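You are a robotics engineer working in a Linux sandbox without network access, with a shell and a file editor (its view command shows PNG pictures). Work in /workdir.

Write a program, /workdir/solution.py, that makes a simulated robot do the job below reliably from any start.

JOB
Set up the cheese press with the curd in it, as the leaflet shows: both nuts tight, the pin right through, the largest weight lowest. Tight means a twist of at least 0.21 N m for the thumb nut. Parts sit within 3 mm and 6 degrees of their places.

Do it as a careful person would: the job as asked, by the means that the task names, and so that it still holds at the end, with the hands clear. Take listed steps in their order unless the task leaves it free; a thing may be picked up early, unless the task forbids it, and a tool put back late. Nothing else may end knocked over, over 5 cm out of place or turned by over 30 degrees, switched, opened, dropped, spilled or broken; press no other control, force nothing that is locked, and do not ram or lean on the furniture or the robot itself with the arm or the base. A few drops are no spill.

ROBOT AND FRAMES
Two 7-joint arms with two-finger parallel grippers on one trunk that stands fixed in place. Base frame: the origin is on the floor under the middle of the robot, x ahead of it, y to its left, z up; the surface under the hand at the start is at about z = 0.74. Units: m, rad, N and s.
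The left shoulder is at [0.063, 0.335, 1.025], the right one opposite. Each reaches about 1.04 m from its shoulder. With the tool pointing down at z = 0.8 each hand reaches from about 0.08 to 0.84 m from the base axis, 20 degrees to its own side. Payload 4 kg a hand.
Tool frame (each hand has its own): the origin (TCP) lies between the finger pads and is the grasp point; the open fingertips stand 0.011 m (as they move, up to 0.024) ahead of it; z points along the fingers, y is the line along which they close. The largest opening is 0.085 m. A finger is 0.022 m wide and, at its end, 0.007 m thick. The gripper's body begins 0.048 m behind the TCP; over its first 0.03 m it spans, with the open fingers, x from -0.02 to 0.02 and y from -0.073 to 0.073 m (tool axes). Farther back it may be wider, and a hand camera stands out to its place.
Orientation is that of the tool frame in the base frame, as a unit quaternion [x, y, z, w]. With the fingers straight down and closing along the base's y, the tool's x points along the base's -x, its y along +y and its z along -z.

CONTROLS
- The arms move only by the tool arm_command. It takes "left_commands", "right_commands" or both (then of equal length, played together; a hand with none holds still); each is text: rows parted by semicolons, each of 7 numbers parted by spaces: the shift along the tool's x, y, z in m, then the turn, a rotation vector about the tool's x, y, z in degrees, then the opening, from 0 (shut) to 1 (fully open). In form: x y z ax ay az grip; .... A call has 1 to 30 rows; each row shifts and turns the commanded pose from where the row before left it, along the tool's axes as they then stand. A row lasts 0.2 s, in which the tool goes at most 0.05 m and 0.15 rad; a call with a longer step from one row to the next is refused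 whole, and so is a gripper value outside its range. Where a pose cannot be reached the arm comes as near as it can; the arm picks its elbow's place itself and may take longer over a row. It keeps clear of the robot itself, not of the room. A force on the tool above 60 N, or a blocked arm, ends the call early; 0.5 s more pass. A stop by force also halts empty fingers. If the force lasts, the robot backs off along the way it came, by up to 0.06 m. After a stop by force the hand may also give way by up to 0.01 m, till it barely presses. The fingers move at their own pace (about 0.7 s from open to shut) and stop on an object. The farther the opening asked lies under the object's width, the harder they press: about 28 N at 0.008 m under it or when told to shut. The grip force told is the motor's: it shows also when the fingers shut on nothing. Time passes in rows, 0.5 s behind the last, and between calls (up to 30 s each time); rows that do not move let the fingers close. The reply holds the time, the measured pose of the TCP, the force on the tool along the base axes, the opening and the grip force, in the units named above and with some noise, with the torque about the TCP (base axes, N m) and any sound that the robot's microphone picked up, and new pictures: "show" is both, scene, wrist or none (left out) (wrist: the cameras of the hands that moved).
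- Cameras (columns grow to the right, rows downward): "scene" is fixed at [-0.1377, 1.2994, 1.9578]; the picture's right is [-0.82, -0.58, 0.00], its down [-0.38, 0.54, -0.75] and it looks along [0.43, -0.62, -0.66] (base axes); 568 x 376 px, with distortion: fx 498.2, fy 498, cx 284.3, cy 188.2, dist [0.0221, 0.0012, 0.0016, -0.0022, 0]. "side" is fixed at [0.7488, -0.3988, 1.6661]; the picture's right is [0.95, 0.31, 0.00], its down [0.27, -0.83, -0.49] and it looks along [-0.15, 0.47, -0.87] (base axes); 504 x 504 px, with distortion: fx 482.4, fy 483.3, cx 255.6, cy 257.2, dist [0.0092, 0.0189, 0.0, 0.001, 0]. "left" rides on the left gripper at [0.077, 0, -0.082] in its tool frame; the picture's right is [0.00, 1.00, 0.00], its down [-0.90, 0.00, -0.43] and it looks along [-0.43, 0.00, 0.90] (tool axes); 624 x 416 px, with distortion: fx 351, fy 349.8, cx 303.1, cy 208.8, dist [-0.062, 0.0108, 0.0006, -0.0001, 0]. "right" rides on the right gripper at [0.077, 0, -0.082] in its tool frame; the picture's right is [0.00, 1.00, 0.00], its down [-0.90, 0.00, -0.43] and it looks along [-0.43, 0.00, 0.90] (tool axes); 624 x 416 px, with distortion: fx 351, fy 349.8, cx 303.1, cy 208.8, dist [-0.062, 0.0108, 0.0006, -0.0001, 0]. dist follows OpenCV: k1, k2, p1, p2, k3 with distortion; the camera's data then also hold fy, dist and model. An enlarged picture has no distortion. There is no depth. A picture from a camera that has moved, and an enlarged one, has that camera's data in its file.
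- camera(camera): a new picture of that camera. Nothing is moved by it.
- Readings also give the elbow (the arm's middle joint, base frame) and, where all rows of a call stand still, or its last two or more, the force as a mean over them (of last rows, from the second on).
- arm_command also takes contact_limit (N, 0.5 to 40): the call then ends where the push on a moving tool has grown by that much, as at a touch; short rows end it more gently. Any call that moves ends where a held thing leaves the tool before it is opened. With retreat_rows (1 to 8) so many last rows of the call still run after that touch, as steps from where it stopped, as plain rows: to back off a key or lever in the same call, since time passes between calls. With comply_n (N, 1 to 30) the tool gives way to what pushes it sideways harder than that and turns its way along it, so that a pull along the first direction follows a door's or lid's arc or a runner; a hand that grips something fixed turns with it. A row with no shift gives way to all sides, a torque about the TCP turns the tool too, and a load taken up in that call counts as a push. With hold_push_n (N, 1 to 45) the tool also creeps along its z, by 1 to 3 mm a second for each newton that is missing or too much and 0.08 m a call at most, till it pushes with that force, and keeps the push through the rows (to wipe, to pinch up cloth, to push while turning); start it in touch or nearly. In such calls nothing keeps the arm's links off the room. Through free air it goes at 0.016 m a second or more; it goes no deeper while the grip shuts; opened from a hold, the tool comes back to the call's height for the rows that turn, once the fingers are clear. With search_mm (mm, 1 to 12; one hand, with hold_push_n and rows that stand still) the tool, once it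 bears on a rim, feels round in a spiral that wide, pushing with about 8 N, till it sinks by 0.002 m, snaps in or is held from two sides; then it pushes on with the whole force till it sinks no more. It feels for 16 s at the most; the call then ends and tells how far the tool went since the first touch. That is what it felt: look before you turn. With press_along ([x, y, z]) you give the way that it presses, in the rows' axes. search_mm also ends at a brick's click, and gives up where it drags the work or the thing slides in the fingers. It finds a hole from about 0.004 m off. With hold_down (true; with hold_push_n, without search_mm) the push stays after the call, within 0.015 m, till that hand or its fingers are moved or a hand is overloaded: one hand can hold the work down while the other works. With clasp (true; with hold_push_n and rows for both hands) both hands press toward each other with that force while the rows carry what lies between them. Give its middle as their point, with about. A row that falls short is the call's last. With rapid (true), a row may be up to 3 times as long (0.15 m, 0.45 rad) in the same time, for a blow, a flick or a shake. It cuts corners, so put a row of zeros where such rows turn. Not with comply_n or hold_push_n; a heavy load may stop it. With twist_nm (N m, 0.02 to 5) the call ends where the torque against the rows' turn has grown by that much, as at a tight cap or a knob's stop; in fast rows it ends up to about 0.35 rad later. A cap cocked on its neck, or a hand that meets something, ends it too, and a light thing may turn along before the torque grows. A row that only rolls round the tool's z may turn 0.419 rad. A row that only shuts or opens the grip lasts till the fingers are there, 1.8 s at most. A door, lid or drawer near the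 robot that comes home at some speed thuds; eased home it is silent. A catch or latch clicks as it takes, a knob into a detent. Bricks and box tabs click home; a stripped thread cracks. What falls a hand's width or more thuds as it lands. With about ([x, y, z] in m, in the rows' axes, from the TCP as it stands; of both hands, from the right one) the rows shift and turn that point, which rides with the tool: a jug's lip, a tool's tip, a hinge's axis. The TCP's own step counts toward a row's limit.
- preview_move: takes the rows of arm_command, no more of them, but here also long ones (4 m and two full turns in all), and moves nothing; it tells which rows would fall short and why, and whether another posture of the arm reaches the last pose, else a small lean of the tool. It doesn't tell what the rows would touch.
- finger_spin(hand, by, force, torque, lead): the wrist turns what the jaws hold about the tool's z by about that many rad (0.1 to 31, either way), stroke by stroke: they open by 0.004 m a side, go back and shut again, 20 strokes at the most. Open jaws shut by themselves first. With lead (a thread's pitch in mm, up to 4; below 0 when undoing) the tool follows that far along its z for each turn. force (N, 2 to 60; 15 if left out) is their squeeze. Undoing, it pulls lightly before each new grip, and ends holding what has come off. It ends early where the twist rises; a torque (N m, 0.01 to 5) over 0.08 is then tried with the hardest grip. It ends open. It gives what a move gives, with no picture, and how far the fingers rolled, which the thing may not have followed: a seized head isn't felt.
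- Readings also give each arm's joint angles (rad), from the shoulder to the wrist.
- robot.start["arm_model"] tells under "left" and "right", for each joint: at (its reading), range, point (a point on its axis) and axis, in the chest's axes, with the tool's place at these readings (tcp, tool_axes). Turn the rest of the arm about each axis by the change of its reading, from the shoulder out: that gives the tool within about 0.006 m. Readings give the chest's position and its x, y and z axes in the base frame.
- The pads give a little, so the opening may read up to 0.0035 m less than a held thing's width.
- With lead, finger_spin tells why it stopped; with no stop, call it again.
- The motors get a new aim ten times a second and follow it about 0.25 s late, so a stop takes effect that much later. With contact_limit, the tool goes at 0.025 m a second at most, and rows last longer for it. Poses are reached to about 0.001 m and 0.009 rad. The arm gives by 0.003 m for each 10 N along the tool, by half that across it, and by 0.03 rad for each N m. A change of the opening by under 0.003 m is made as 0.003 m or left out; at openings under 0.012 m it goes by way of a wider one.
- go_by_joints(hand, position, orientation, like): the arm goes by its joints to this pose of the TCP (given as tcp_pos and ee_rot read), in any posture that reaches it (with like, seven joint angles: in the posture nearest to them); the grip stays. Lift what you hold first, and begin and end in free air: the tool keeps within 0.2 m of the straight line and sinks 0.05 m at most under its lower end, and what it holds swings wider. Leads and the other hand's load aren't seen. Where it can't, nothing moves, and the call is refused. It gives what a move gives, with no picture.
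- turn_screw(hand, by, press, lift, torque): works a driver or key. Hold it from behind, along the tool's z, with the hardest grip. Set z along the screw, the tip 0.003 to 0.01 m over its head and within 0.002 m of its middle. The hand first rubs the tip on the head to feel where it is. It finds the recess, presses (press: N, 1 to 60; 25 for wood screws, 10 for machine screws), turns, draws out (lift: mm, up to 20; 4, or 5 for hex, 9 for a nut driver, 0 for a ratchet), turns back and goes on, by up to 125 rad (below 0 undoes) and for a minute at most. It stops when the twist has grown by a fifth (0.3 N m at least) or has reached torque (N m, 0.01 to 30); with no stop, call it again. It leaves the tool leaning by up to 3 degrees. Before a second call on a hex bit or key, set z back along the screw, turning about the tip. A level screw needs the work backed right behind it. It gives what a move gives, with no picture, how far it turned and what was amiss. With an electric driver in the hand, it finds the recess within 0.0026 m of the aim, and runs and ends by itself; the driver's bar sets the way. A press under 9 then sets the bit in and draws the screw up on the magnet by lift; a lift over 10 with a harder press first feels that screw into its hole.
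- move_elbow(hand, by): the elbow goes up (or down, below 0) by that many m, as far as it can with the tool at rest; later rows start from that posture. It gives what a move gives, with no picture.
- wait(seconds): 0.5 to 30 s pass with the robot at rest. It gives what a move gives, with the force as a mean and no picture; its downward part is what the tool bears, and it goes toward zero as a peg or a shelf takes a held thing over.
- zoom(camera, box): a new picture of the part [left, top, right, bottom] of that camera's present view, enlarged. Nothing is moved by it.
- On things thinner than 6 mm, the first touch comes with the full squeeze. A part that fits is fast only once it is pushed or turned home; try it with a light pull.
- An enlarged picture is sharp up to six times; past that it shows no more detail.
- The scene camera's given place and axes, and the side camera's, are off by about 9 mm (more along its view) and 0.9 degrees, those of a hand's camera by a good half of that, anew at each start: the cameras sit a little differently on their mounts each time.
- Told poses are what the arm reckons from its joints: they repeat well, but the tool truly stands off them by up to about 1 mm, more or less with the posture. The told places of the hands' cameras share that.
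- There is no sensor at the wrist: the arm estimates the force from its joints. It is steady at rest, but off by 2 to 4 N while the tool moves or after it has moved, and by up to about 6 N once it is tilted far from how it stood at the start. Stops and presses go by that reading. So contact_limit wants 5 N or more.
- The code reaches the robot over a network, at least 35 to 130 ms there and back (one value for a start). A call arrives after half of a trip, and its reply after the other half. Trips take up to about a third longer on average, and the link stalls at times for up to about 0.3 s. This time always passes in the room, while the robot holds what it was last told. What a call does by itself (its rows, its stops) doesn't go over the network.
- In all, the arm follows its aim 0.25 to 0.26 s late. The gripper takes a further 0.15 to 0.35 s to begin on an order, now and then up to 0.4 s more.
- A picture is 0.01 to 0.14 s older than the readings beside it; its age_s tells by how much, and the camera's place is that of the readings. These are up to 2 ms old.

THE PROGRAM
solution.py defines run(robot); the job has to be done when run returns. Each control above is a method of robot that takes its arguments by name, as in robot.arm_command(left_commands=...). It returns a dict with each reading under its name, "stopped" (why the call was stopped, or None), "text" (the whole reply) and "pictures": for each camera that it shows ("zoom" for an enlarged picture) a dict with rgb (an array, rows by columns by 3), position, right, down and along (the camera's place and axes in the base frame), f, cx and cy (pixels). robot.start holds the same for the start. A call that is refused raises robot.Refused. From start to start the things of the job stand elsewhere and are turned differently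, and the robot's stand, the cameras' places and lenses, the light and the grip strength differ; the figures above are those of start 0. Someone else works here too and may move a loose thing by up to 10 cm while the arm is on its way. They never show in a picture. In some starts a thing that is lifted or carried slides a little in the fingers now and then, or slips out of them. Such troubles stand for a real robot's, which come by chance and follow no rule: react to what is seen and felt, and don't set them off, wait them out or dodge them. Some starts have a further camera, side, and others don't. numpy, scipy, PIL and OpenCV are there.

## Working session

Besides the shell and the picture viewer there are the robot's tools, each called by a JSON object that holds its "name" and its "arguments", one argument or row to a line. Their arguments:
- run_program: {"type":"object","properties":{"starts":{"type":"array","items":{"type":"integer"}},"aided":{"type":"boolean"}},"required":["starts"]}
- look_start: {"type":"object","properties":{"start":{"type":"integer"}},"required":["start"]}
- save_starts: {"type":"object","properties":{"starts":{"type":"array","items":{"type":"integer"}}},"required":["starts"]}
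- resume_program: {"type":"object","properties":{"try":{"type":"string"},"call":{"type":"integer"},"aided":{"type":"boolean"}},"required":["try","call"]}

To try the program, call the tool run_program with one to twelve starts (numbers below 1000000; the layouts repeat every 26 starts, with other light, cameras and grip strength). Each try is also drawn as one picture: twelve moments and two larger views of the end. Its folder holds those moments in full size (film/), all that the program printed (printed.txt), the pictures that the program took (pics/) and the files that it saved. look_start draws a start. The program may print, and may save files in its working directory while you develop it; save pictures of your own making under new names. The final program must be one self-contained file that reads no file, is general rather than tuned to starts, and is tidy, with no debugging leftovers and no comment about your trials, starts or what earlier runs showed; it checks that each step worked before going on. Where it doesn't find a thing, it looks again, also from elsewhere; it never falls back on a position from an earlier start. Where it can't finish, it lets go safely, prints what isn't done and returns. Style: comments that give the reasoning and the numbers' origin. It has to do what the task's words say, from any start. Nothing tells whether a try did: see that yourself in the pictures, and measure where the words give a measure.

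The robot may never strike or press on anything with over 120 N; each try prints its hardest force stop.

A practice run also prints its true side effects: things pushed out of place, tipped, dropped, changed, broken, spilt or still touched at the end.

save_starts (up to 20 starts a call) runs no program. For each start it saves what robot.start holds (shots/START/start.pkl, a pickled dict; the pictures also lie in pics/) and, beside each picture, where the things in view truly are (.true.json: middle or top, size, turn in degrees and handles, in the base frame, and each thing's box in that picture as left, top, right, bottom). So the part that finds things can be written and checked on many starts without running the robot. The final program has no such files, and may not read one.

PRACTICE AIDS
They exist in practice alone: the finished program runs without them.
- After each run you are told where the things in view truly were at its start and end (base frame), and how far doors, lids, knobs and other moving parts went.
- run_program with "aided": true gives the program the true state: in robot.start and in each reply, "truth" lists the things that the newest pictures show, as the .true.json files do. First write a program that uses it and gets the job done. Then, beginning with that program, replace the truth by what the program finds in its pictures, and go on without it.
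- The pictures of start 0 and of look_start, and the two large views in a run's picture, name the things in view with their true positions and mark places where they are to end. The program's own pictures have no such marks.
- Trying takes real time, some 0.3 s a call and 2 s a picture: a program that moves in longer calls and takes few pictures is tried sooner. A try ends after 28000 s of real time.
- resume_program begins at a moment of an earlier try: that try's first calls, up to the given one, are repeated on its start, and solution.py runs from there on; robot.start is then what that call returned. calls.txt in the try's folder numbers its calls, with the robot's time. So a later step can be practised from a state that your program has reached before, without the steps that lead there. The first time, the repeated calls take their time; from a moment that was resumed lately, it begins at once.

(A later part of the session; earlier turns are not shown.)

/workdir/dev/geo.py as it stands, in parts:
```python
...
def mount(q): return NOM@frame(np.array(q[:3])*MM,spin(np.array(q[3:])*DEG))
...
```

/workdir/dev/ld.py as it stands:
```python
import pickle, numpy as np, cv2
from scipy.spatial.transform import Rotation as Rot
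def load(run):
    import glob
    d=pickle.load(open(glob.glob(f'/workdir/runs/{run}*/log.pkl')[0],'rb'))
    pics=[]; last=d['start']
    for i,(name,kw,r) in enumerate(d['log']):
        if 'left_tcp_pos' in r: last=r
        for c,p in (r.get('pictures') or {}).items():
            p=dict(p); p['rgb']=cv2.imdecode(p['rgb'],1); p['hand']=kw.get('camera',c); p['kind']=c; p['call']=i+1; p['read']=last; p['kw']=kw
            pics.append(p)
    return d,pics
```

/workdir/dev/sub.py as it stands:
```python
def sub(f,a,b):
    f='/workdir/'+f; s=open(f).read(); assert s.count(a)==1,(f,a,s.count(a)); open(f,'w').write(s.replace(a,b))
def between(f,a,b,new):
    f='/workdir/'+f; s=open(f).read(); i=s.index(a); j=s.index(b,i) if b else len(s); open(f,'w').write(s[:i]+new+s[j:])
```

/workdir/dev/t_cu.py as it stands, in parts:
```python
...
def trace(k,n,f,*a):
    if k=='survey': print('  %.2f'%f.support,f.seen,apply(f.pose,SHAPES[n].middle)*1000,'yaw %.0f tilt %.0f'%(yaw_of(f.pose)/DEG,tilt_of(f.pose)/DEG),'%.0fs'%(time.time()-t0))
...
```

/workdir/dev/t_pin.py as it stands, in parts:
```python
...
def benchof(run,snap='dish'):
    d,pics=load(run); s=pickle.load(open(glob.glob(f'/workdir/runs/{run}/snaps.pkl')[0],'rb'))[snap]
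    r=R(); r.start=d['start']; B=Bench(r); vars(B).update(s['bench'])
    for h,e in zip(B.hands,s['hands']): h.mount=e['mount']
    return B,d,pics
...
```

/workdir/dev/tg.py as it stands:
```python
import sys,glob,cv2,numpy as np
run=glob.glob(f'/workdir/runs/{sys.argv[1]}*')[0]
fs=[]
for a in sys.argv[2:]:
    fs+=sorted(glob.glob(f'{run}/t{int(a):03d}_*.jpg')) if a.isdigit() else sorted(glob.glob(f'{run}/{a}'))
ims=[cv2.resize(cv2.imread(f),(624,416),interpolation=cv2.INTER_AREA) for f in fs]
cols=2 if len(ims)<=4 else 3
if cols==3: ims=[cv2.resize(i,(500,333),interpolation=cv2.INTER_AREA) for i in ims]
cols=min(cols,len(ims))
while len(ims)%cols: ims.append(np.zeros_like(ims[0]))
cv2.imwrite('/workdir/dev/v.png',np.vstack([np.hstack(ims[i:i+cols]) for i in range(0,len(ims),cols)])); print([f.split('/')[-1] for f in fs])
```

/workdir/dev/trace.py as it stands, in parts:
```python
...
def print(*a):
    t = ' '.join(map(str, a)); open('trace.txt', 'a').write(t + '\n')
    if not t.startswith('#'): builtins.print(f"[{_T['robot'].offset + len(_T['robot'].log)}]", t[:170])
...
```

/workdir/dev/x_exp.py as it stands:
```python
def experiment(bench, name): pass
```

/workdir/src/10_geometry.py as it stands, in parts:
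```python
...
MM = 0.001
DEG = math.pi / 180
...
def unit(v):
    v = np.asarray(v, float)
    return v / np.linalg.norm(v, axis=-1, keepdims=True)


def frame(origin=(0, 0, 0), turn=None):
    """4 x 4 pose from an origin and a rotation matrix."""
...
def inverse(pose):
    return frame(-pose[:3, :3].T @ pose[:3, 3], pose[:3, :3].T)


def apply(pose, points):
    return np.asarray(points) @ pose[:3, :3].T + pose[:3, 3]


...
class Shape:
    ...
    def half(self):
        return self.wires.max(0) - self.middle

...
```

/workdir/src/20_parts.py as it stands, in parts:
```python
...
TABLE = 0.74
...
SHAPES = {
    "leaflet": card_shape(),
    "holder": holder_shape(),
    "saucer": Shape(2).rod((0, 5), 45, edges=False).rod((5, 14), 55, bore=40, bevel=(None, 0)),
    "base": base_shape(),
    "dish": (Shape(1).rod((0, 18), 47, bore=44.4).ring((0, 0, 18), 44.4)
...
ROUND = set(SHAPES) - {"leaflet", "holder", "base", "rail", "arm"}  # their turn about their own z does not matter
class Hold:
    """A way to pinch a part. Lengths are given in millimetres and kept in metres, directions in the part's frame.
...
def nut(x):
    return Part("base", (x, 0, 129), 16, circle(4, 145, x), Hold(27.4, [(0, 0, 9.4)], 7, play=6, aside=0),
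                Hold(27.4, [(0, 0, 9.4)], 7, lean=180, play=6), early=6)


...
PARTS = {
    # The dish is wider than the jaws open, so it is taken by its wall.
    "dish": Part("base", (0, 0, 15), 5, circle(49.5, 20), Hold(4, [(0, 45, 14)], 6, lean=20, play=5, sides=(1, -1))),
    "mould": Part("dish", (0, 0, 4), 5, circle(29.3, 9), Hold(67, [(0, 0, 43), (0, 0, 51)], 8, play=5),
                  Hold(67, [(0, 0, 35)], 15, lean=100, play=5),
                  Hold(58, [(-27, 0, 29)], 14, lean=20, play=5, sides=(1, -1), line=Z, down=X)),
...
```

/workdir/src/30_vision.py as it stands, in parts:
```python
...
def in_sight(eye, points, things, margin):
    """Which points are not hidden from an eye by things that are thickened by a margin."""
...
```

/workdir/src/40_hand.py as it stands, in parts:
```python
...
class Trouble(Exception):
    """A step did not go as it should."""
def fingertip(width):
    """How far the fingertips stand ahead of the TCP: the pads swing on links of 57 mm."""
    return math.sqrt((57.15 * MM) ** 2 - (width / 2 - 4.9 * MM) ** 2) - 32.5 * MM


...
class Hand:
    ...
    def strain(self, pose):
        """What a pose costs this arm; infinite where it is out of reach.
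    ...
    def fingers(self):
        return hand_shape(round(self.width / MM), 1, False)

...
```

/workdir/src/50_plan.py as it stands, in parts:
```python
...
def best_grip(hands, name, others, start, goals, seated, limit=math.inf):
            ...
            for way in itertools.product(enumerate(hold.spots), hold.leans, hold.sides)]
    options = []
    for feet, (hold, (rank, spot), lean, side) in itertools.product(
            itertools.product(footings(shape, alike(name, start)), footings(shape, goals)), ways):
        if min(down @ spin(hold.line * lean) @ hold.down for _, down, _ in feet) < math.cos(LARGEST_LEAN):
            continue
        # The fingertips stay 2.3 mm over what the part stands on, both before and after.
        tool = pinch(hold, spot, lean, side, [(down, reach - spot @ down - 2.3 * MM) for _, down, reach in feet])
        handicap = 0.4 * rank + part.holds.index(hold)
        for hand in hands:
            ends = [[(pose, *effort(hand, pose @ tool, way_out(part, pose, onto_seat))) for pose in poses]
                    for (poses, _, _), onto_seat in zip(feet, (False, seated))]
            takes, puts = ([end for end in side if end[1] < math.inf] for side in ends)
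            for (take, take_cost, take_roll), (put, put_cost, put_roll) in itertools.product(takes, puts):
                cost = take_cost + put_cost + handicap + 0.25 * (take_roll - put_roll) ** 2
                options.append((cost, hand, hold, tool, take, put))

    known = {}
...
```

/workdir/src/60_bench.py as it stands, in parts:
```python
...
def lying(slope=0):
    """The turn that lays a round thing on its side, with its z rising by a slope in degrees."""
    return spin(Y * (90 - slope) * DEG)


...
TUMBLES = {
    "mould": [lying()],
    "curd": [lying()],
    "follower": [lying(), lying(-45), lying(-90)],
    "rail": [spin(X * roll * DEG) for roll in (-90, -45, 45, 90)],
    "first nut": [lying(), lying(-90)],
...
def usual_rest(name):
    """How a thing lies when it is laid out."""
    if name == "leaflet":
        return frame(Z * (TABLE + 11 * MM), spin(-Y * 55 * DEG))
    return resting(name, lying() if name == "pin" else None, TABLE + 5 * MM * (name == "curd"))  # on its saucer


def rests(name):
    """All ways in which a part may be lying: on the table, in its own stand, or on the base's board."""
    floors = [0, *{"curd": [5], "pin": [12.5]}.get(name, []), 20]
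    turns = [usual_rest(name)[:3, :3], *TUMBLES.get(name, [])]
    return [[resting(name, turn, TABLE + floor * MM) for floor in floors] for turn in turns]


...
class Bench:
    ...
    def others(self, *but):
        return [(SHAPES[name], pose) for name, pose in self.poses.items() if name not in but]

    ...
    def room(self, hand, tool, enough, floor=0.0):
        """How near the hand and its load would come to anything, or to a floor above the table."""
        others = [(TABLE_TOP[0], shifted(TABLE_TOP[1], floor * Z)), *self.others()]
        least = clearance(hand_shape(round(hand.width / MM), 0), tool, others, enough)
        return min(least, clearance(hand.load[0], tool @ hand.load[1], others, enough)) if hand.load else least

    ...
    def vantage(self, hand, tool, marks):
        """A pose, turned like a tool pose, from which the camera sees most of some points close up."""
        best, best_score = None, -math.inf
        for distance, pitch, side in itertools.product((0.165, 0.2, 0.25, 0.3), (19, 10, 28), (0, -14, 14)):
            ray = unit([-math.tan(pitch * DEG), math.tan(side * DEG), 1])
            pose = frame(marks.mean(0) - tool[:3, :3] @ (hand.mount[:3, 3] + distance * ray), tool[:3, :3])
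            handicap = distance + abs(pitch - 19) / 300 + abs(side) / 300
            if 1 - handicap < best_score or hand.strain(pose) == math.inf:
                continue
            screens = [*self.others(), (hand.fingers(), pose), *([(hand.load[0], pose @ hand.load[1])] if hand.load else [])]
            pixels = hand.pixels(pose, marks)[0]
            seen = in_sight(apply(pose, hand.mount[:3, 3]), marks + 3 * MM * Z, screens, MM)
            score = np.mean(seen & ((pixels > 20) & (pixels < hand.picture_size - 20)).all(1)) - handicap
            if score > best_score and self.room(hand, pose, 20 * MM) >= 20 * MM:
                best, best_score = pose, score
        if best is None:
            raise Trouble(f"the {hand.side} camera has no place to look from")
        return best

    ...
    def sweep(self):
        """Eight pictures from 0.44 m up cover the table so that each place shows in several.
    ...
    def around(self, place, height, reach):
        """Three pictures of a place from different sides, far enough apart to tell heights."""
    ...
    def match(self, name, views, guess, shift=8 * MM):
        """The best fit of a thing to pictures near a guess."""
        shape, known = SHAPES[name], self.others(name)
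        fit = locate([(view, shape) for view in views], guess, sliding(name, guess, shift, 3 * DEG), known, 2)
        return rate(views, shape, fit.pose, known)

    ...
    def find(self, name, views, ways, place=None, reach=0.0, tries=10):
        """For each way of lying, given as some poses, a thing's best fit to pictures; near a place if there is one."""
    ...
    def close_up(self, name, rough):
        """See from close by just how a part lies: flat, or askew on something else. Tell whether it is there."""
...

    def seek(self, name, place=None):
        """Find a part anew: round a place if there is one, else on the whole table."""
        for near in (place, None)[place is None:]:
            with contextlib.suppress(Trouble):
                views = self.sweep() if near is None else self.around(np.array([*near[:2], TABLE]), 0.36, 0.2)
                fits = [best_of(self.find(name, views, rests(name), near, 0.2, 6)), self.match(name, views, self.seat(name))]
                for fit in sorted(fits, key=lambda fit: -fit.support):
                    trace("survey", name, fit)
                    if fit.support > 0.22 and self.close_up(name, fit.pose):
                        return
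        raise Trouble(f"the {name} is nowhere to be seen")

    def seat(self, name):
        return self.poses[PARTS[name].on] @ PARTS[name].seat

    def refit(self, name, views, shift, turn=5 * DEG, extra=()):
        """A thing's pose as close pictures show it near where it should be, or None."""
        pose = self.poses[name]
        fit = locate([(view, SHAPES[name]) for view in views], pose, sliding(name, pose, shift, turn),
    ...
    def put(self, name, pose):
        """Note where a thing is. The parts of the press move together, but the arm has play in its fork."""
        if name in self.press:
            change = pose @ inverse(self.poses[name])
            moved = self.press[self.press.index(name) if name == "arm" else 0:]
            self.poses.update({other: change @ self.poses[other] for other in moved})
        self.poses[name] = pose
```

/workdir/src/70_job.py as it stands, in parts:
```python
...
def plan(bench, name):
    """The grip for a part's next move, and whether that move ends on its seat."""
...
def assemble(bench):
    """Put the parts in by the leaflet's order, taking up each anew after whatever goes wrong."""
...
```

```bash
cd /workdir; sed -n 1,200p dev/t_pin.py | sed '/if __name__/,$d'; dev/b; cat > dev/t_van.py <<'E'
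exec(open('/workdir/dev/t_pin.py').read().split("if __name__")[0])
B,d,pics=benchof('038_start3','rail'); n='rail'
g,direct=plan(B,n); hand=g.hand; hand.load=(SHAPES[n],g.held); hand.width=.032; del B.poses[n]
tool=g.put@inverse(g.held); marks=apply(B.poses['base'],PARTS[n].marks)
for distance,pitch,side in itertools.product((0.165,0.2,0.25,0.3),(19,10,28),(0,-14,14,-28,28,-38,38)):
    ray = unit([-math.tan(pitch * DEG), math.tan(side * DEG), 1])
    pose = frame(marks.mean(0) - tool[:3, :3] @ (hand.mount[:3, 3] + distance * ray), tool[:3, :3])
    screens = [*B.others(), (hand.fingers(), pose), (hand.load[0], pose @ hand.load[1])]
    pixels = hand.pixels(pose, marks)[0]
    seen = in_sight(apply(pose, hand.mount[:3, 3]), marks + 3 * MM * Z, screens, MM)
    s=np.mean(seen & ((pixels > 20) & (pixels < hand.picture_size - 20)).all(1))
    if s>0: print(distance,pitch,side,'seen %.2f strain %.1f room %.0f'%(s,hand.strain(pose),B.room(hand,pose,.03)*1000))
E
python dev/t_van.py
```

```text
exec(open('/workdir/dev/geo.py').read())
def trace(*a): pass
class R: pass
def benchof(run,snap='dish'):
    d,pics=load(run); s=pickle.load(open(glob.glob(f'/workdir/runs/{run}/snaps.pkl')[0],'rb'))[snap]
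    r=R(); r.start=d['start']; B=Bench(r); vars(B).update(s['bench'])
    for h,e in zip(B.hands,s['hands']): h.mount=e['mount']
    return B,d,pics
1927 solution.py
0.165 19 -28 seen 0.69 strain 0.1 room 30
0.165 19 28 seen 0.81 strain inf room 30
0.165 19 -38 seen 0.50 strain 0.2 room 30
0.165 19 38 seen 0.50 strain inf room 30
0.165 10 -28 seen 0.50 strain 0.1 room 30
0.165 10 28 seen 0.50 strain inf room 30
0.165 10 -38 seen 0.50 strain 0.2 room 30
0.165 10 38 seen 0.50 strain inf room 30
0.165 28 14 seen 0.19 strain 0.7 room 29
0.165 28 -28 seen 0.94 strain 0.1 room 30
0.165 28 28 seen 1.00 strain inf room 30
0.165 28 -38 seen 0.50 strain 0.1 room 30
0.165 28 38 seen 0.50 strain inf room 30
0.2 19 -28 seen 1.00 strain 0.1 room 30
0.2 19 28 seen 1.00 strain inf room 30
0.2 19 -38 seen 0.50 strain 0.1 room 30
0.2 19 38 seen 0.50 strain inf room 30
0.2 10 -28 seen 0.50 strain 0.1 room 30
0.2 10 28 seen 0.50 strain inf room 30
0.2 10 -38 seen 0.50 strain 0.2 room 30
0.2 10 38 seen 0.50 strain inf room 30
0.2 28 14 seen 0.19 strain 0.3 room 30
0.2 28 -28 seen 1.00 strain 0.1 room 30
0.2 28 28 seen 1.00 strain inf room 30
0.2 28 -38 seen 0.50 strain 0.1 room 30
0.2 28 38 seen 0.50 strain inf room 30
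0.25 19 -28 seen 1.00 strain 0.1 room 30
0.25 19 28 seen 1.00 strain inf room 30
0.25 19 -38 seen 0.50 strain 0.1 room 30
0.25 19 38 seen 0.50 strain inf room 30
0.25 10 -28 seen 0.56 strain 0.1 room 30
0.25 10 28 seen 0.56 strain inf room 30
0.25 10 -38 seen 0.50 strain 0.2 room 30
0.25 10 38 seen 0.50 strain inf room 30
0.25 28 14 seen 0.19 strain 0.1 room 30
0.25 28 -28 seen 1.00 strain 0.0 room 30
0.25 28 28 seen 1.00 strain inf room 30
0.25 28 -38 seen 0.50 strain 0.1 room 30
0.25 28 38 seen 0.50 strain inf room 30
0.3 19 -28 seen 1.00 strain 0.0 room 30
0.3 19 28 seen 1.00 strain inf room 30
0.3 19 -38 seen 0.50 strain 0.1 room 30
0.3 19 38 seen 0.50 strain inf room 30
0.3 10 -28 seen 1.00 strain 0.1 room 30
0.3 10 28 seen 1.00 strain inf room 30
0.3 10 -38 seen 0.50 strain 0.2 room 30
0.3 10 38 seen 0.50 strain inf room 30
0.3 28 14 seen 0.06 strain 0.0 room 30
0.3 28 -28 seen 1.00 strain 0.0 room 30
0.3 28 28 seen 1.00 strain inf room 30
0.3 28 -38 seen 0.50 strain 0.1 room 30
0.3 28 38 seen 0.50 strain inf room 30
```

```bash
cd /workdir; sed -i 's/(19, 10, 28), (0, -14, 14))/(19, 10, 28), (0, -14, 14, -28, 28))/' src/60_bench.py; cat runs/038_start7/printed.txt; n=$(grep -n "SABOTAGE second nut" runs/038_start7/trace.txt | cut -d: -f1); tail -n +$n runs/038_start7/trace.txt | grep -v "survey" | cut -c1-200 | head -60
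```

```text
[35] SABOTAGE dish [0.64 0.15 0.83]
[36] the left hand lost what it held; looking again
[276] SABOTAGE second nut [0.68 0.08 0.91]
[277] the left hand lost what it held; looking again
[308] the fingers did not close on the second nut; looking again
[339] the fingers did not close on the second nut; looking again
[370] the fingers did not close on the second nut; looking again
[427] the fingers did not close on the second nut; looking again
[458] the fingers did not close on the second nut; looking again
[480] neither hand can get at the second nut; looking again
[498] neither hand can get at the second nut; looking again
[504] GAVE UP the second nut could not be put in
SABOTAGE second nut [0.68 0.08 0.91]
the left hand lost what it held; looking again
#286 measure base: 0.70 1973 [0.2 0.7 0.0] [0.0 0.0 -0.3] z 0.0 tilt 0.0
#298 measure second nut: 0.62 889 [0.3 -1.2 0.0] [0.0 180.0 0.0] z 34.0 tilt 180.0
#298 measure second nut: 0.62 889 [0.3 -1.2 0.0] [0.0 180.0 0.0] z 34.0 tilt 180.0
#298 measure second nut: 0.62 889 [0.3 -1.2 0.0] [0.0 180.0 0.0] z 34.0 tilt 180.0
#298 plan second nut: right relay cost 14.9 lean 52 take [600.6 43.3 -117.2] put [395.3 51.2 -77.7]
#302 joints : right [0.7 1.0 -0.2 1.3 1.1 0.9 1.4] [-0.1 0.0 -0.2 0.0 1.1 0.1 -0.6] 3.5
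#303 measure second nut: 0.92 285 [-1.8 -1.2 0.0] [0.0 0.0 0.0] z 34.0 tilt 180.0
#305 measure second nut: 0.95 298 [-0.3 0.3 0.0] [0.0 0.0 0.0] z 34.0 tilt 180.0
#307 at second nut: t 654 off [0.5 0.3 0.3] [-0.2 0.2 -0.1] F [-0.5 -2.9 2.5] w 39.3 sq 0 
#308 shut second nut: t 655 off [0.2 2.0 3.9] [-0.0 0.1 0.4] F [-2.7 -1.6 6.5] w 15.2 sq 0 
the fingers did not close on the second nut; looking again
#312 joints : right [-0.3 0.3 0.3 1.5 -0.1 1.4 0.2] [0.2 -0.0 0.3 0.0 -0.1 0.0 0.1] 3.3
#318 measure base: 0.76 1972 [0.1 -0.0 0.0] [0.0 0.0 -0.0] z 0.0 tilt 0.0
#330 measure second nut: 0.63 891 [-0.0 -0.4 0.0] [0.0 180.0 0.0] z 34.0 tilt 180.0
#330 measure second nut: 0.63 891 [-0.0 -0.4 0.0] [0.0 180.0 0.0] z 34.0 tilt 180.0
#330 measure second nut: 0.63 891 [-0.0 -0.4 0.0] [0.0 180.0 0.0] z 34.0 tilt 180.0
#330 plan second nut: right relay cost 14.8 lean 52 take [655.1 59.7 -100.9] put [395.3 51.2 -77.7]
#335 measure second nut: 0.93 285 [-1.6 -0.2 0.0] [0.0 0.0 0.0] z 34.0 tilt 180.0
#337 measure second nut: 0.94 280 [-0.1 -0.7 0.0] [0.0 0.0 0.0] z 34.0 tilt 180.0
#338 at second nut: t 726 off [0.6 -0.2 -0.3] [0.2 -0.2 0.1] F [1.3 -1.4 1.4] w 39.3 sq 0 
#339 shut second nut: t 728 off [0.3 2.5 4.1] [0.4 -0.3 0.3] F [-0.2 0.5 4.5] w 15.2 sq 1 
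the fingers did not close on the second nut; looking again
#349 measure base: 0.70 1972 [0.4 0.0 0.0] [0.0 0.0 0.0] z 0.0 tilt 0.0
#361 measure second nut: 0.62 820 [0.6 -0.7 2.1] [-0.0 179.8 0.4] z 36.1 tilt 179.7
#361 measure second nut: 0.62 820 [0.6 -0.7 2.1] [-0.0 179.8 0.4] z 36.1 tilt 179.7
#361 measure second nut: 0.62 820 [0.6 -0.7 2.1] [-0.0 179.8 0.4] z 36.1 tilt 179.7
#361 plan second nut: right relay cost 14.8 lean 52 take [656.3 59.5 -101.2] put [395.3 51.2 -77.7]
#365 joints : right [0.8 1.1 -0.2 0.9 0.9 1.2 1.4] [-0.1 0.0 -0.2 -0.0 0.9 0.1 -0.4] 3.6
#366 measure second nut: 0.80 287 [-3.9 1.1 0.0] [0.0 0.0 0.0] z 36.1 tilt 179.7
#368 measure second nut: 0.75 297 [-0.6 0.2 0.0] [0.0 0.0 0.0] z 36.1 tilt 179.7
#369 at second nut: t 796 off [-0.3 0.9 0.7] [0.2 -0.2 0.3] F [0.1 -1.5 1.1] w 39.3 sq 0 
#370 shut second nut: t 798 off [-0.4 1.7 2.0] [0.2 -0.2 0.2] F [-1.6 -0.1 4.5] w 15.5 sq 0 
the fingers did not close on the second nut; looking again
#374 joints : right [-0.3 0.3 0.3 1.5 -0.1 1.4 0.2] [0.2 -0.0 0.3 0.0 -0.1 -0.0 0.1] 3.1
#380 measure base: 0.75 1973 [0.2 -0.1 0.0] [0.0 0.0 -0.1] z 0.0 tilt 0.0
#393 measure second nut: 0.36 479 [-1.7 3.6 -1.2] [0.3 -21.3 3.0] z -3.9 tilt 87.3
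#393 measure second nut: 0.36 479 [-1.7 3.6 -1.2] [0.3 -21.3 3.0] z -3.9 tilt 87.3
#393 measure second nut: 0.36 479 [-1.7 3.6 -1.2] [0.3 -21.3 3.0] z -3.9 tilt 87.3
#418 measure second nut: 0.63 810 [2.6 1.1 0.0] [0.0 180.0 0.0] z 34.0 tilt 180.0
#418 measure second nut: 0.63 810 [2.6 1.1 0.0] [0.0 180.0 0.0] z 34.0 tilt 180.0
#418 measure second nut: 0.63 810 [2.6 1.1 0.0] [0.0 180.0 0.0] z 34.0 tilt 180.0
#418 plan second nut: right relay cost 14.8 lean 52 take [659.4 60.1 -101.3] put [395.3 51.2 -77.7]
#422 joints : right [0.9 1.1 0.1 0.9 0.6 1.1 1.5] [0.0 0.0 0.1 0.0 0.6 -0.0 -0.3] 3.9
#423 measure second nut: 0.95 282 [-1.6 -0.9 0.0] [0.0 0.0 0.0] z 34.0 tilt 180.0
#425 measure second nut: 0.88 287 [0.2 -0.2 0.0] [0.0 0.0 0.0] z 34.0 tilt 180.0
#426 at second nut: t 939 off [0.4 0.4 0.3] [0.0 0.1 0.0] F [0.9 -1.0 2.4] w 39.6 sq 0 
#427 shut second nut: t 940 off [-0.7 3.3 5.5] [0.2 -0.1 0.2] F [-2.6 -0.3 6.7] w 15.8 sq 1 
the fingers did not close on the second nut; looking again
#431 joints : right [-0.0 0.3 0.7 1.5 -0.2 1.4 0.3] [0.5 0.0 0.7 0.0 -0.2 0.0 0.2] 3.1
#437 measure base: 0.78 1973 [-0.1 0.1 0.0] [0.0 0.0 -0.1] z 0.0 tilt 0.0
#449 measure second nut: 0.62 794 [0.8 -0.1 0.0] [0.0 180.0 0.0] z 34.0 tilt 180.0
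#449 measure second nut: 0.62 794 [0.8 -0.1 0.0] [0.0 180.0 0.0] z 34.0 tilt 180.0
#449 measure second nut: 0.62 794 [0.8 -0.1 0.0] [0.0 180.0 0.0] z 34.0 tilt 180.0
#449 plan second nut: right relay cost 14.8 lean 52 take [662.3 60.5 -101.4] put [395.3 51.2 -77.7]
#454 measure second nut: 0.94 278 [-1.1 -1.0 0.0] [0.0 0.0 0.0] z 34.0 tilt 180.0
#456 measure second nut: 0.87 282 [-0.2 0.1 0.0] [0.0 0.0 0.0] z 34.0 tilt 180.0
#457 at second nut: t 1014 off [-0.1 -0.3 -0.2] [-0.2 0.4 -0.2] F [-1.1 -0.9 1.3] w 39.6 sq 0 
#458 shut second nut: t 1016 off [-1.5 2.8 5.0] [0.1 0.3 -0.1] F [-4.7 -1.0 7.5] w 15.8 sq 1 
```

```bash
cd /workdir; cat runs/038_start17/printed.txt; n=$(grep -n "SABOTAGE mould" runs/038_start17/trace.txt | cut -d: -f1); tail -n +$n runs/038_start17/trace.txt | cut -c1-200 | head -50; echo; cat runs/038_start22/printed.txt;  python dev/tg.py 038_start17 't*measure_mould*' | tr ',' '\n' | head -12; ls runs/038_start17 | head -5
```

```text
[35] SABOTAGE dish [0.75 0.1  0.85]
[36] the left hand lost what it held; looking again
[87] SABOTAGE mould [0.63 0.08 0.81]
[88] the left hand lost what it held; looking again
[135] the mould is nowhere to be seen; looking again
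[187] the mould is nowhere to be seen; looking again
[246] the mould is nowhere to be seen; looking again
[302] the mould is nowhere to be seen; looking again
[347] the mould is nowhere to be seen; looking again
[400] the mould is nowhere to be seen; looking again
[445] the mould is nowhere to be seen; looking again
[452] GAVE UP the mould could not be put in
SABOTAGE mould [0.63 0.08 0.81]
the left hand lost what it held; looking again
#98 measure base: 0.82 3028 [0.2 -0.1 0.0] [0.0 0.0 -0.2] z 0.0 tilt 0.0
#105 survey mould: 0.42 1264 [386.7 84.1 789.4] yaw -179 tilt 109
#111 survey mould: 0.08 1841 [371.4 109.7 760.0] yaw 0 tilt 0
#111 survey mould: 0.37 1326 [375.3 52.4 771.2] yaw 180 tilt 94
#111 survey mould: 0.25 1125 [374.3 79.3 781.5] yaw -179 tilt 101
#111 survey mould: 0.16 1574 [363.3 93.8 764.4] yaw -1 tilt 19
#111 survey mould: 0.37 1326 [375.3 52.4 771.2] yaw 180 tilt 94
#111 measure mould: 0.37 1326 [-9.9 -31.9 -11.2] [0.2 -14.2 -0.4] z 31.2 tilt 94.4
#111 measure mould: 0.37 1326 [-9.9 -31.9 -11.2] [0.2 -14.2 -0.4] z 31.2 tilt 94.4
#111 measure mould: 0.37 1326 [-9.9 -31.9 -11.2] [0.2 -14.2 -0.4] z 31.2 tilt 94.4
#111 survey mould: 0.21 1464 [717.9 -41.0 759.0] yaw -82 tilt 0
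#128 survey mould: 0.40 902 [705.2 748.6 766.5] yaw -180 tilt 90
#135 survey mould: 0.10 2209 [707.0 769.4 760.0] yaw 0 tilt 0
#135 survey mould: 0.33 1676 [752.2 749.0 773.9] yaw -180 tilt 89
#135 survey mould: 0.30 1223 [694.2 750.5 771.8] yaw -174 tilt 91
#135 survey mould: 0.14 2189 [709.1 774.6 770.8] yaw -0 tilt 14
#135 survey mould: 0.33 1676 [752.2 749.0 773.9] yaw -180 tilt 89
#135 measure mould: 0.33 1676 [-10.8 -2.9 8.1] [2.2 0.1 173.7] z 33.9 tilt 88.8
#135 measure mould: 0.33 1676 [-10.8 -2.9 8.1] [2.2 0.1 173.7] z 33.9 tilt 88.8
#135 measure mould: 0.33 1676 [-10.8 -2.9 8.1] [2.2 0.1 173.7] z 33.9 tilt 88.8
#135 survey mould: 0.19 2963 [718.3 -42.1 759.0] yaw -82 tilt 0
the mould is nowhere to be seen; looking again
#142 measure base: 0.83 3022 [-0.1 0.1 0.0] [0.0 0.0 0.1] z 0.0 tilt 0.0
#144 joints : left [0.7 0.7 0.0 1.1 0.2 1.2 -0.7] [0.0 0.0 0.0 -0.0 0.2 0.0 -0.0] 3.1
#149 survey mould: 0.67 567 [391.0 139.2 787.9] yaw 180 tilt 119
#155 survey mould: 0.07 1930 [382.5 170.3 760.0] yaw 0 tilt 0
#155 survey mould: 0.32 1324 [447.7 170.3 761.8] yaw -180 tilt 78
#155 survey mould: 0.21 1130 [386.7 139.9 764.0] yaw 179 tilt 102
#155 survey mould: 0.14 1593 [365.2 153.4 776.8] yaw -1 tilt 28
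#155 survey mould: 0.33 1334 [444.3 170.8 745.5] yaw -180 tilt 78
#155 measure mould: 0.32 1324 [2.9 31.0 -6.1] [62.7 -0.1 168.7] z 21.8 tilt 78.1
#155 measure mould: 0.32 1324 [2.9 31.0 -6.1] [62.7 -0.1 168.7] z 21.8 tilt 78.1
#155 measure mould: 0.32 1324 [2.9 31.0 -6.1] [62.7 -0.1 168.7] z 21.8 tilt 78.1
#155 survey mould: 0.23 1545 [716.5 -40.2 759.0] yaw -82 tilt 0
#157 joints : right [0.7 0.8 0.5 1.3 -0.3 0.9 -0.2] [0.2 0.0 0.5 0.0 -0.3 0.0 0.2] 3.2
#162 survey mould: 0.20 2006 [718.4 -29.2 740.0] yaw 0 tilt 0
#162 survey mould: 0.13 1241 [731.2 -13.2 768.6] yaw -112 tilt 88
#162 survey mould: 0.25 2053 [716.1 -33.4 746.7] yaw -83 tilt 8
#162 survey mould: 0.25 1996 [713.6 -37.9 737.1] yaw -0 tilt 9
#162 survey mould: 0.19 881 [745.9 -24.6 775.0] yaw 60 tilt 107
#162 measure mould: 0.11 881 [13.1 -6.9 -21.3] [106.0 -24.8 -31.4] z 35.0 tilt 106.7
#162 measure mould: 0.11 881 [13.1 -6.9 -21.3] [106.0 -24.8 -31.4] z 35.0 tilt 106.7
#162 measure mould: 0.11 881 [13.1 -6.9 -21.3] [106.0 -24.8 -31.4] z 35.0 tilt 106.7
#180 survey mould: 0.40 818 [711.6 680.3 790.7] yaw -179 tilt 90
#187 survey mould: 0.11 2278 [714.7 712.5 740.0] yaw 0 tilt 0
#187 survey mould: 0.37 1487 [746.1 668.5 772.4] yaw -90 tilt 94
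#187 survey mould: 0.26 1188 [710.5 696.8 775.6] yaw -180 tilt 93
#187 survey mould: 0.11 2304 [712.2 722.1 748.4] yaw 0 tilt 14

[31] the dish is not where it was; looking again
[60] SABOTAGE dish [0.76 0.19 0.89]
[61] the left hand lost what it held; looking again
[92] the dish is not seen between the fingers; looking again
[170] the curd did not come up: stopped in row 2 (left hand): the held thing left the tool; the commanded pose is now the measured one; looking again
[249] SABOTAGE rail [0.51 0.21 0.82]
[250] the left hand lost what it held; looking again
[302] SABOTAGE first nut [0.64 0.37 0.77]
[303] the left hand lost what it held; looking again
[443] SABOTAGE second nut [0.7  0.07 0.93]
[444] the left hand lost what it held; looking again
[489] neither hand can get at the second nut; looking again
[530] the second nut is nowhere to be seen; looking again
[573] the second nut is nowhere to be seen; looking again
[615] the second nut is nowhere to be seen; looking again
[663] the second nut is nowhere to be seen; looking again
[705] the second nut is nowhere to be seen; looking again
[746] the second nut is nowhere to be seen; looking again
[753] GAVE UP the second nut could not be put in
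['t015_81_measure_mould.jpg'
 't016_83_measure_mould.jpg'
 't018_111_measure_mould.jpg'
 't019_111_measure_mould.jpg'
 't020_111_measure_mould.jpg'
 't021_135_measure_mould.jpg'
 't022_135_measure_mould.jpg'
 't023_135_measure_mould.jpg'
 't025_155_measure_mould.jpg'
 't026_155_measure_mould.jpg'
 't027_155_measure_mould.jpg'
 't028_162_measure_mould.jpg'
calls.txt
film
film.png
log.pkl
pics
```

```bash
cd /workdir; cat > dev/lp.py <<'E'
import sys; sys.path.insert(0,'/workdir/dev')
from ld import *
d,pics=load(sys.argv[1]); a,b=int(sys.argv[2]),int(sys.argv[3])
ims=[cv2.resize(np.ascontiguousarray(p['rgb'][:,:,::-1]),(500,333),interpolation=cv2.INTER_AREA) for p in pics if a<=p['call']<=b][:9]
print([p['call'] for p in pics if a<=p['call']<=b])
while len(ims)%3: ims.append(ims[0]*0)
cv2.imwrite('/workdir/dev/v.png',np.vstack([np.hstack(ims[i:i+3]) for i in range(0,len(ims),3)]))
E
python dev/lp.py 038_start17 90 106
```

```text
[94, 96, 98, 101, 103, 105]
```

View /workdir/dev/v.png

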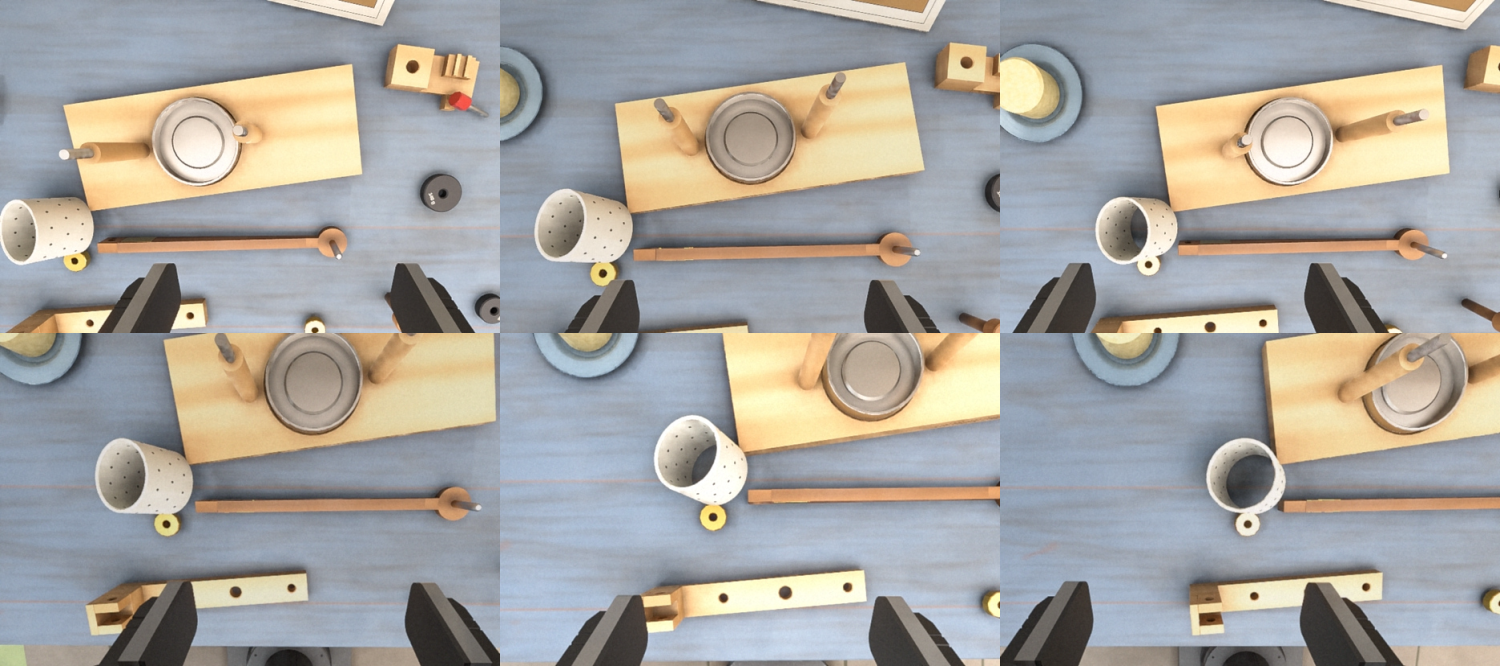

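```bash
cd /workdir; python - <<'E'
exec(open('dev/sub.py').read())
sub('src/20_parts.py','Hold(27.4, [(0, 0, 9.4)], 7, lean=180, play=6), early=6)','Hold(27.4, [(0, 0, 9.4)], 7, lean=180, play=6, aside=10), early=6)')
sub('src/50_plan.py','''        handicap = 0.4 * rank + part.holds.index(hold)
''','''        shallow = max((spot - tool[:3, 3]) @ tool[:3, 2] - fingertip(hold.width), 0)  # the pads would ride up and off
        handicap = 0.4 * rank + part.holds.index(hold) + (shallow / (2 * MM)) ** 2
''')
sub('src/60_bench.py','''    """All ways in which a part may be lying: on the table, in its own stand, or on the base's board."""
    floors = [0, *{"curd": [5], "pin": [12.5]}.get(name, []), 20]
    turns = [usual_rest(name)[:3, :3], *TUMBLES.get(name, [])]
''','''    """All ways in which a part may be lying: on the table, in its own stand, or on the base's board."""
    floors = [0, *{"curd": [5], "pin": [12.5]}.get(name, []), 20]
    propped = [lying(68)] if name in ROUND and SHAPES[name].half[0] > 15 * MM else []  # one side up on something
    turns = [usual_rest(name)[:3, :3], *TUMBLES.get(name, []), *propped]
''')
between('src/60_bench.py','    def seek(self','    def seat(self','''    def seek(self, name, place=None):
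        """Find a part anew: round a place if there is one, else on the whole table."""
        for near in (place, None)[place is None:]:
            with contextlib.suppress(Trouble):
                views = self.sweep() if near is None else self.around(np.array([*near[:2], TABLE]), 0.36, 0.2)
                fits = [*self.find(name, views, rests(name), near, 0.2, 6), self.match(name, views, self.seat(name))]
                tried = []
                for fit in sorted(fits, key=lambda fit: -fit.support):
                    trace("survey", name, fit)
                    middle = apply(fit.pose, SHAPES[name].middle)
                    if fit.support > 0.22 and all(np.linalg.norm(middle - other) > 0.03 for other in tried):
                        tried.append(middle)
                        with contextlib.suppress(Trouble):
                            if self.close_up(name, fit.pose):
                                return
        raise Trouble(f"the {name} is nowhere to be seen")

''')
E
cat dev/sub.py; sed -n '/def seek/,/def refit/p' src/60_bench.py | tail -8; dev/b; cat dev/rs.py; python dev/rs.py 038_start17; python dev/rs.py 038_start7
```

```text
def sub(f,a,b):
    f='/workdir/'+f; s=open(f).read(); assert s.count(a)==1,(f,a,s.count(a)); open(f,'w').write(s.replace(a,b))
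def between(f,a,b,new):
    f='/workdir/'+f; s=open(f).read(); i=s.index(a); j=s.index(b,i) if b else len(s); open(f,'w').write(s[:i]+new+s[j:])
                            if self.close_up(name, fit.pose):
                                return
        raise Trouble(f"the {name} is nowhere to be seen")

    def seat(self, name):
        return self.poses[PARTS[name].on] @ PARTS[name].seat

    def refit(self, name, views, shift, turn=5 * DEG, extra=()):
1934 solution.py
import sys,pickle,glob
run=glob.glob(f'/workdir/runs/{sys.argv[1]}*')[0]
S=pickle.load(open(run+'/snaps.pkl','rb'))
if len(sys.argv)<3: print({k:v['call'] for k,v in S.items()})
else:
    pickle.dump((sys.argv[2],S[sys.argv[2]]),open('/workdir/dev/resume.pkl','wb')); print('resume',run.split('/')[-1],'call',S[sys.argv[2]]['call'])
{'dish': 25, 'dish+': 46, 'mould': 78, 'mould+': 98, 'mould++': 142, 'mould+++': 194, 'mould++++': 252, 'mould+++++': 308, 'mould++++++': 354, 'mould+++++++': 406}
{'dish': 25, 'dish+': 45, 'mould': 79, 'curd': 100, 'follower': 121, 'rail': 143, 'first nut': 166, 'second nut': 267, 'second nut+': 286, 'second nut++': 318, 'second nut+++': 349, 'second nut++++': 380, 'second nut+++++': 437, 'second nut++++++': 468, 'second nut+++++++': 486}
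```

```bash
cd /workdir; cat > dev/x_one.py <<'E'
def experiment(bench, name):
    if name:
        names = list(PARTS)
        global advance
        real = advance
        def adv(bench, n):
            real(bench, n)
            if name.rstrip('+') in bench.press: raise SystemExit
        advance = adv
        try: assemble(bench)
        except SystemExit: print('SEATED')
        return True
E
cp dev/x_one.py dev/x_exp.py; dev/b; python dev/rs.py 038_start17 mould+
```

```text
1945 solution.py
resume 038_start17 call 98
```

{"name": "resume_program", "arguments": {
  "try": "038_start17",
  "call": 98
}}

```text
start 17: the program ran to its end; ended at 309 s after 40 calls; force stops 0; side effects: none; picture: runs/039_start17/film.png
truly, at the start (base frame, m): cheese press base middle [0.728, -0.056, 0.812], turned -82.0 degrees; whey dish middle [0.63, 0.207, 0.749], turned -99.0 degrees; cheese mould middle [0.563, 0.4, 0.769], turned -151.0 degrees; round of curd middle [0.781, 0.251, 0.766], turned -98.0 degrees; wooden follower middle [0.837, 0.397, 0.754], turned -174.0 degrees; head rail middle [0.503, 0.076, 0.772], turned -85.0 degrees; press plunger middle [0.531, -0.27, 0.771], turned -30.0 degrees; press arm middle [0.605, -0.062, 0.769], turned -89.0 degrees; pivot pin middle [0.766, -0.345, 0.753], turned 164.0 degrees; large iron weight middle [0.637, -0.466, 0.746], turned 89.0 degrees; middle iron weight middle [0.668, -0.322, 0.746], turned -155.0 degrees; small iron weight middle [0.518, -0.401, 0.746], turned -35.0 degrees; thumb nut middle [0.583, 0.122, 0.747], turned -88.0 degrees; thumb nut middle [0.491, -0.174, 0.747], turned -36.0 degrees; pin holder middle [0.795, -0.299, 0.753], turned -97.0 degrees
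truly, at the end (base frame, m): cheese press base middle [0.728, -0.056, 0.812], turned -82.0 degrees; whey dish middle [0.725, -0.037, 0.764], turned 130.0 degrees; cheese mould middle [0.726, -0.037, 0.788], turned 65.0 degrees; round of curd middle [0.781, 0.251, 0.766], turned -98.0 degrees; wooden follower middle [0.837, 0.397, 0.754], turned -174.0 degrees; head rail middle [0.503, 0.076, 0.772], turned -85.0 degrees; press plunger middle [0.531, -0.27, 0.771], turned -30.0 degrees; press arm middle [0.605, -0.062, 0.769], turned -89.0 degrees; pivot pin middle [0.766, -0.345, 0.753], turned 164.0 degrees; large iron weight middle [0.637, -0.466, 0.746], turned 89.0 degrees; middle iron weight middle [0.668, -0.322, 0.746], turned -155.0 degrees; small iron weight middle [0.518, -0.401, 0.746], turned -35.0 degrees; thumb nut middle [0.583, 0.122, 0.747], turned -87.0 degrees; thumb nut middle [0.491, -0.174, 0.747], turned -36.0 degrees; leaflet middle [0.988, -0.054, 0.873], turned -101.0 degrees; pin holder middle [0.795, -0.299, 0.753], turned -97.0 degrees
[138] SEATED
```

```bash
cd /workdir; python dev/rs.py 038_start7 "second nut+"
```

```text
resume 038_start7 call 286
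```

{"name": "resume_program", "arguments": {
  "try": "038_start7",
  "call": 286
}}

```text
start 7: the program ran to its end; ended at 1186 s after 231 calls; force stops 0; side effects: none; picture: runs/040_start7/film.png
truly, at the start (base frame, m): cheese press base middle [0.708, 0.038, 0.812], turned 90.0 degrees; whey dish middle [0.612, 0.281, 0.749], turned -69.0 degrees; cheese mould middle [0.495, 0.436, 0.769], turned -126.0 degrees; round of curd middle [0.766, 0.281, 0.766], turned -92.0 degrees; wooden follower middle [0.854, 0.411, 0.754], turned 27.0 degrees; head rail middle [0.466, 0.041, 0.772], turned 82.0 degrees; press plunger middle [0.584, 0.057, 0.771], turned -98.0 degrees; press arm middle [0.53, 0.047, 0.769], turned -90.0 degrees; pivot pin middle [0.635, -0.217, 0.747], turned 98.0 degrees; large iron weight middle [0.638, -0.395, 0.746], turned -129.0 degrees; middle iron weight middle [0.596, -0.115, 0.746], turned -3.0 degrees; small iron weight middle [0.469, -0.131, 0.746], turned -8.0 degrees; thumb nut middle [0.474, 0.224, 0.747], turned 100.0 degrees; thumb nut middle [0.404, -0.209, 0.747], turned -33.0 degrees; pin holder middle [0.702, -0.21, 0.753], turned -90.0 degrees
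truly, at the end (base frame, m): cheese press base middle [0.71, 0.039, 0.812], turned 89.0 degrees; whey dish middle [0.71, 0.018, 0.764], turned 0.0 degrees; cheese mould middle [0.711, 0.018, 0.788], turned -173.0 degrees; round of curd middle [0.712, 0.018, 0.785], turned -108.0 degrees; wooden follower middle [0.712, 0.019, 0.82], turned -34.0 degrees; head rail middle [0.708, -0.009, 0.887], turned 88.0 degrees; press plunger middle [0.584, 0.057, 0.771], turned -98.0 degrees; press arm middle [0.53, 0.047, 0.769], turned -90.0 degrees; pivot pin middle [0.635, -0.217, 0.747], turned 98.0 degrees; large iron weight middle [0.638, -0.395, 0.746], turned -129.0 degrees; middle iron weight middle [0.596, -0.115, 0.746], turned -3.0 degrees; small iron weight middle [0.469, -0.131, 0.746], turned -8.0 degrees; thumb nut middle [0.711, 0.083, 0.876], turned 66.0 degrees; thumb nut middle [0.708, -0.045, 0.876], turned -29.0 degrees; leaflet middle [0.952, 0.067, 0.873], turned -87.0 degrees; curd saucer middle [0.766, 0.281, 0.747], turned -92.0 degrees
[307] the fingers did not close on the second nut; looking again
[338] the fingers did not close on the second nut; looking again
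[371] the fingers did not close on the second nut; looking again
[429] the second nut stuck 8 mm short of its seat
[445] the left hand did not get through: it fell short; looking again
[517] SEATED
```

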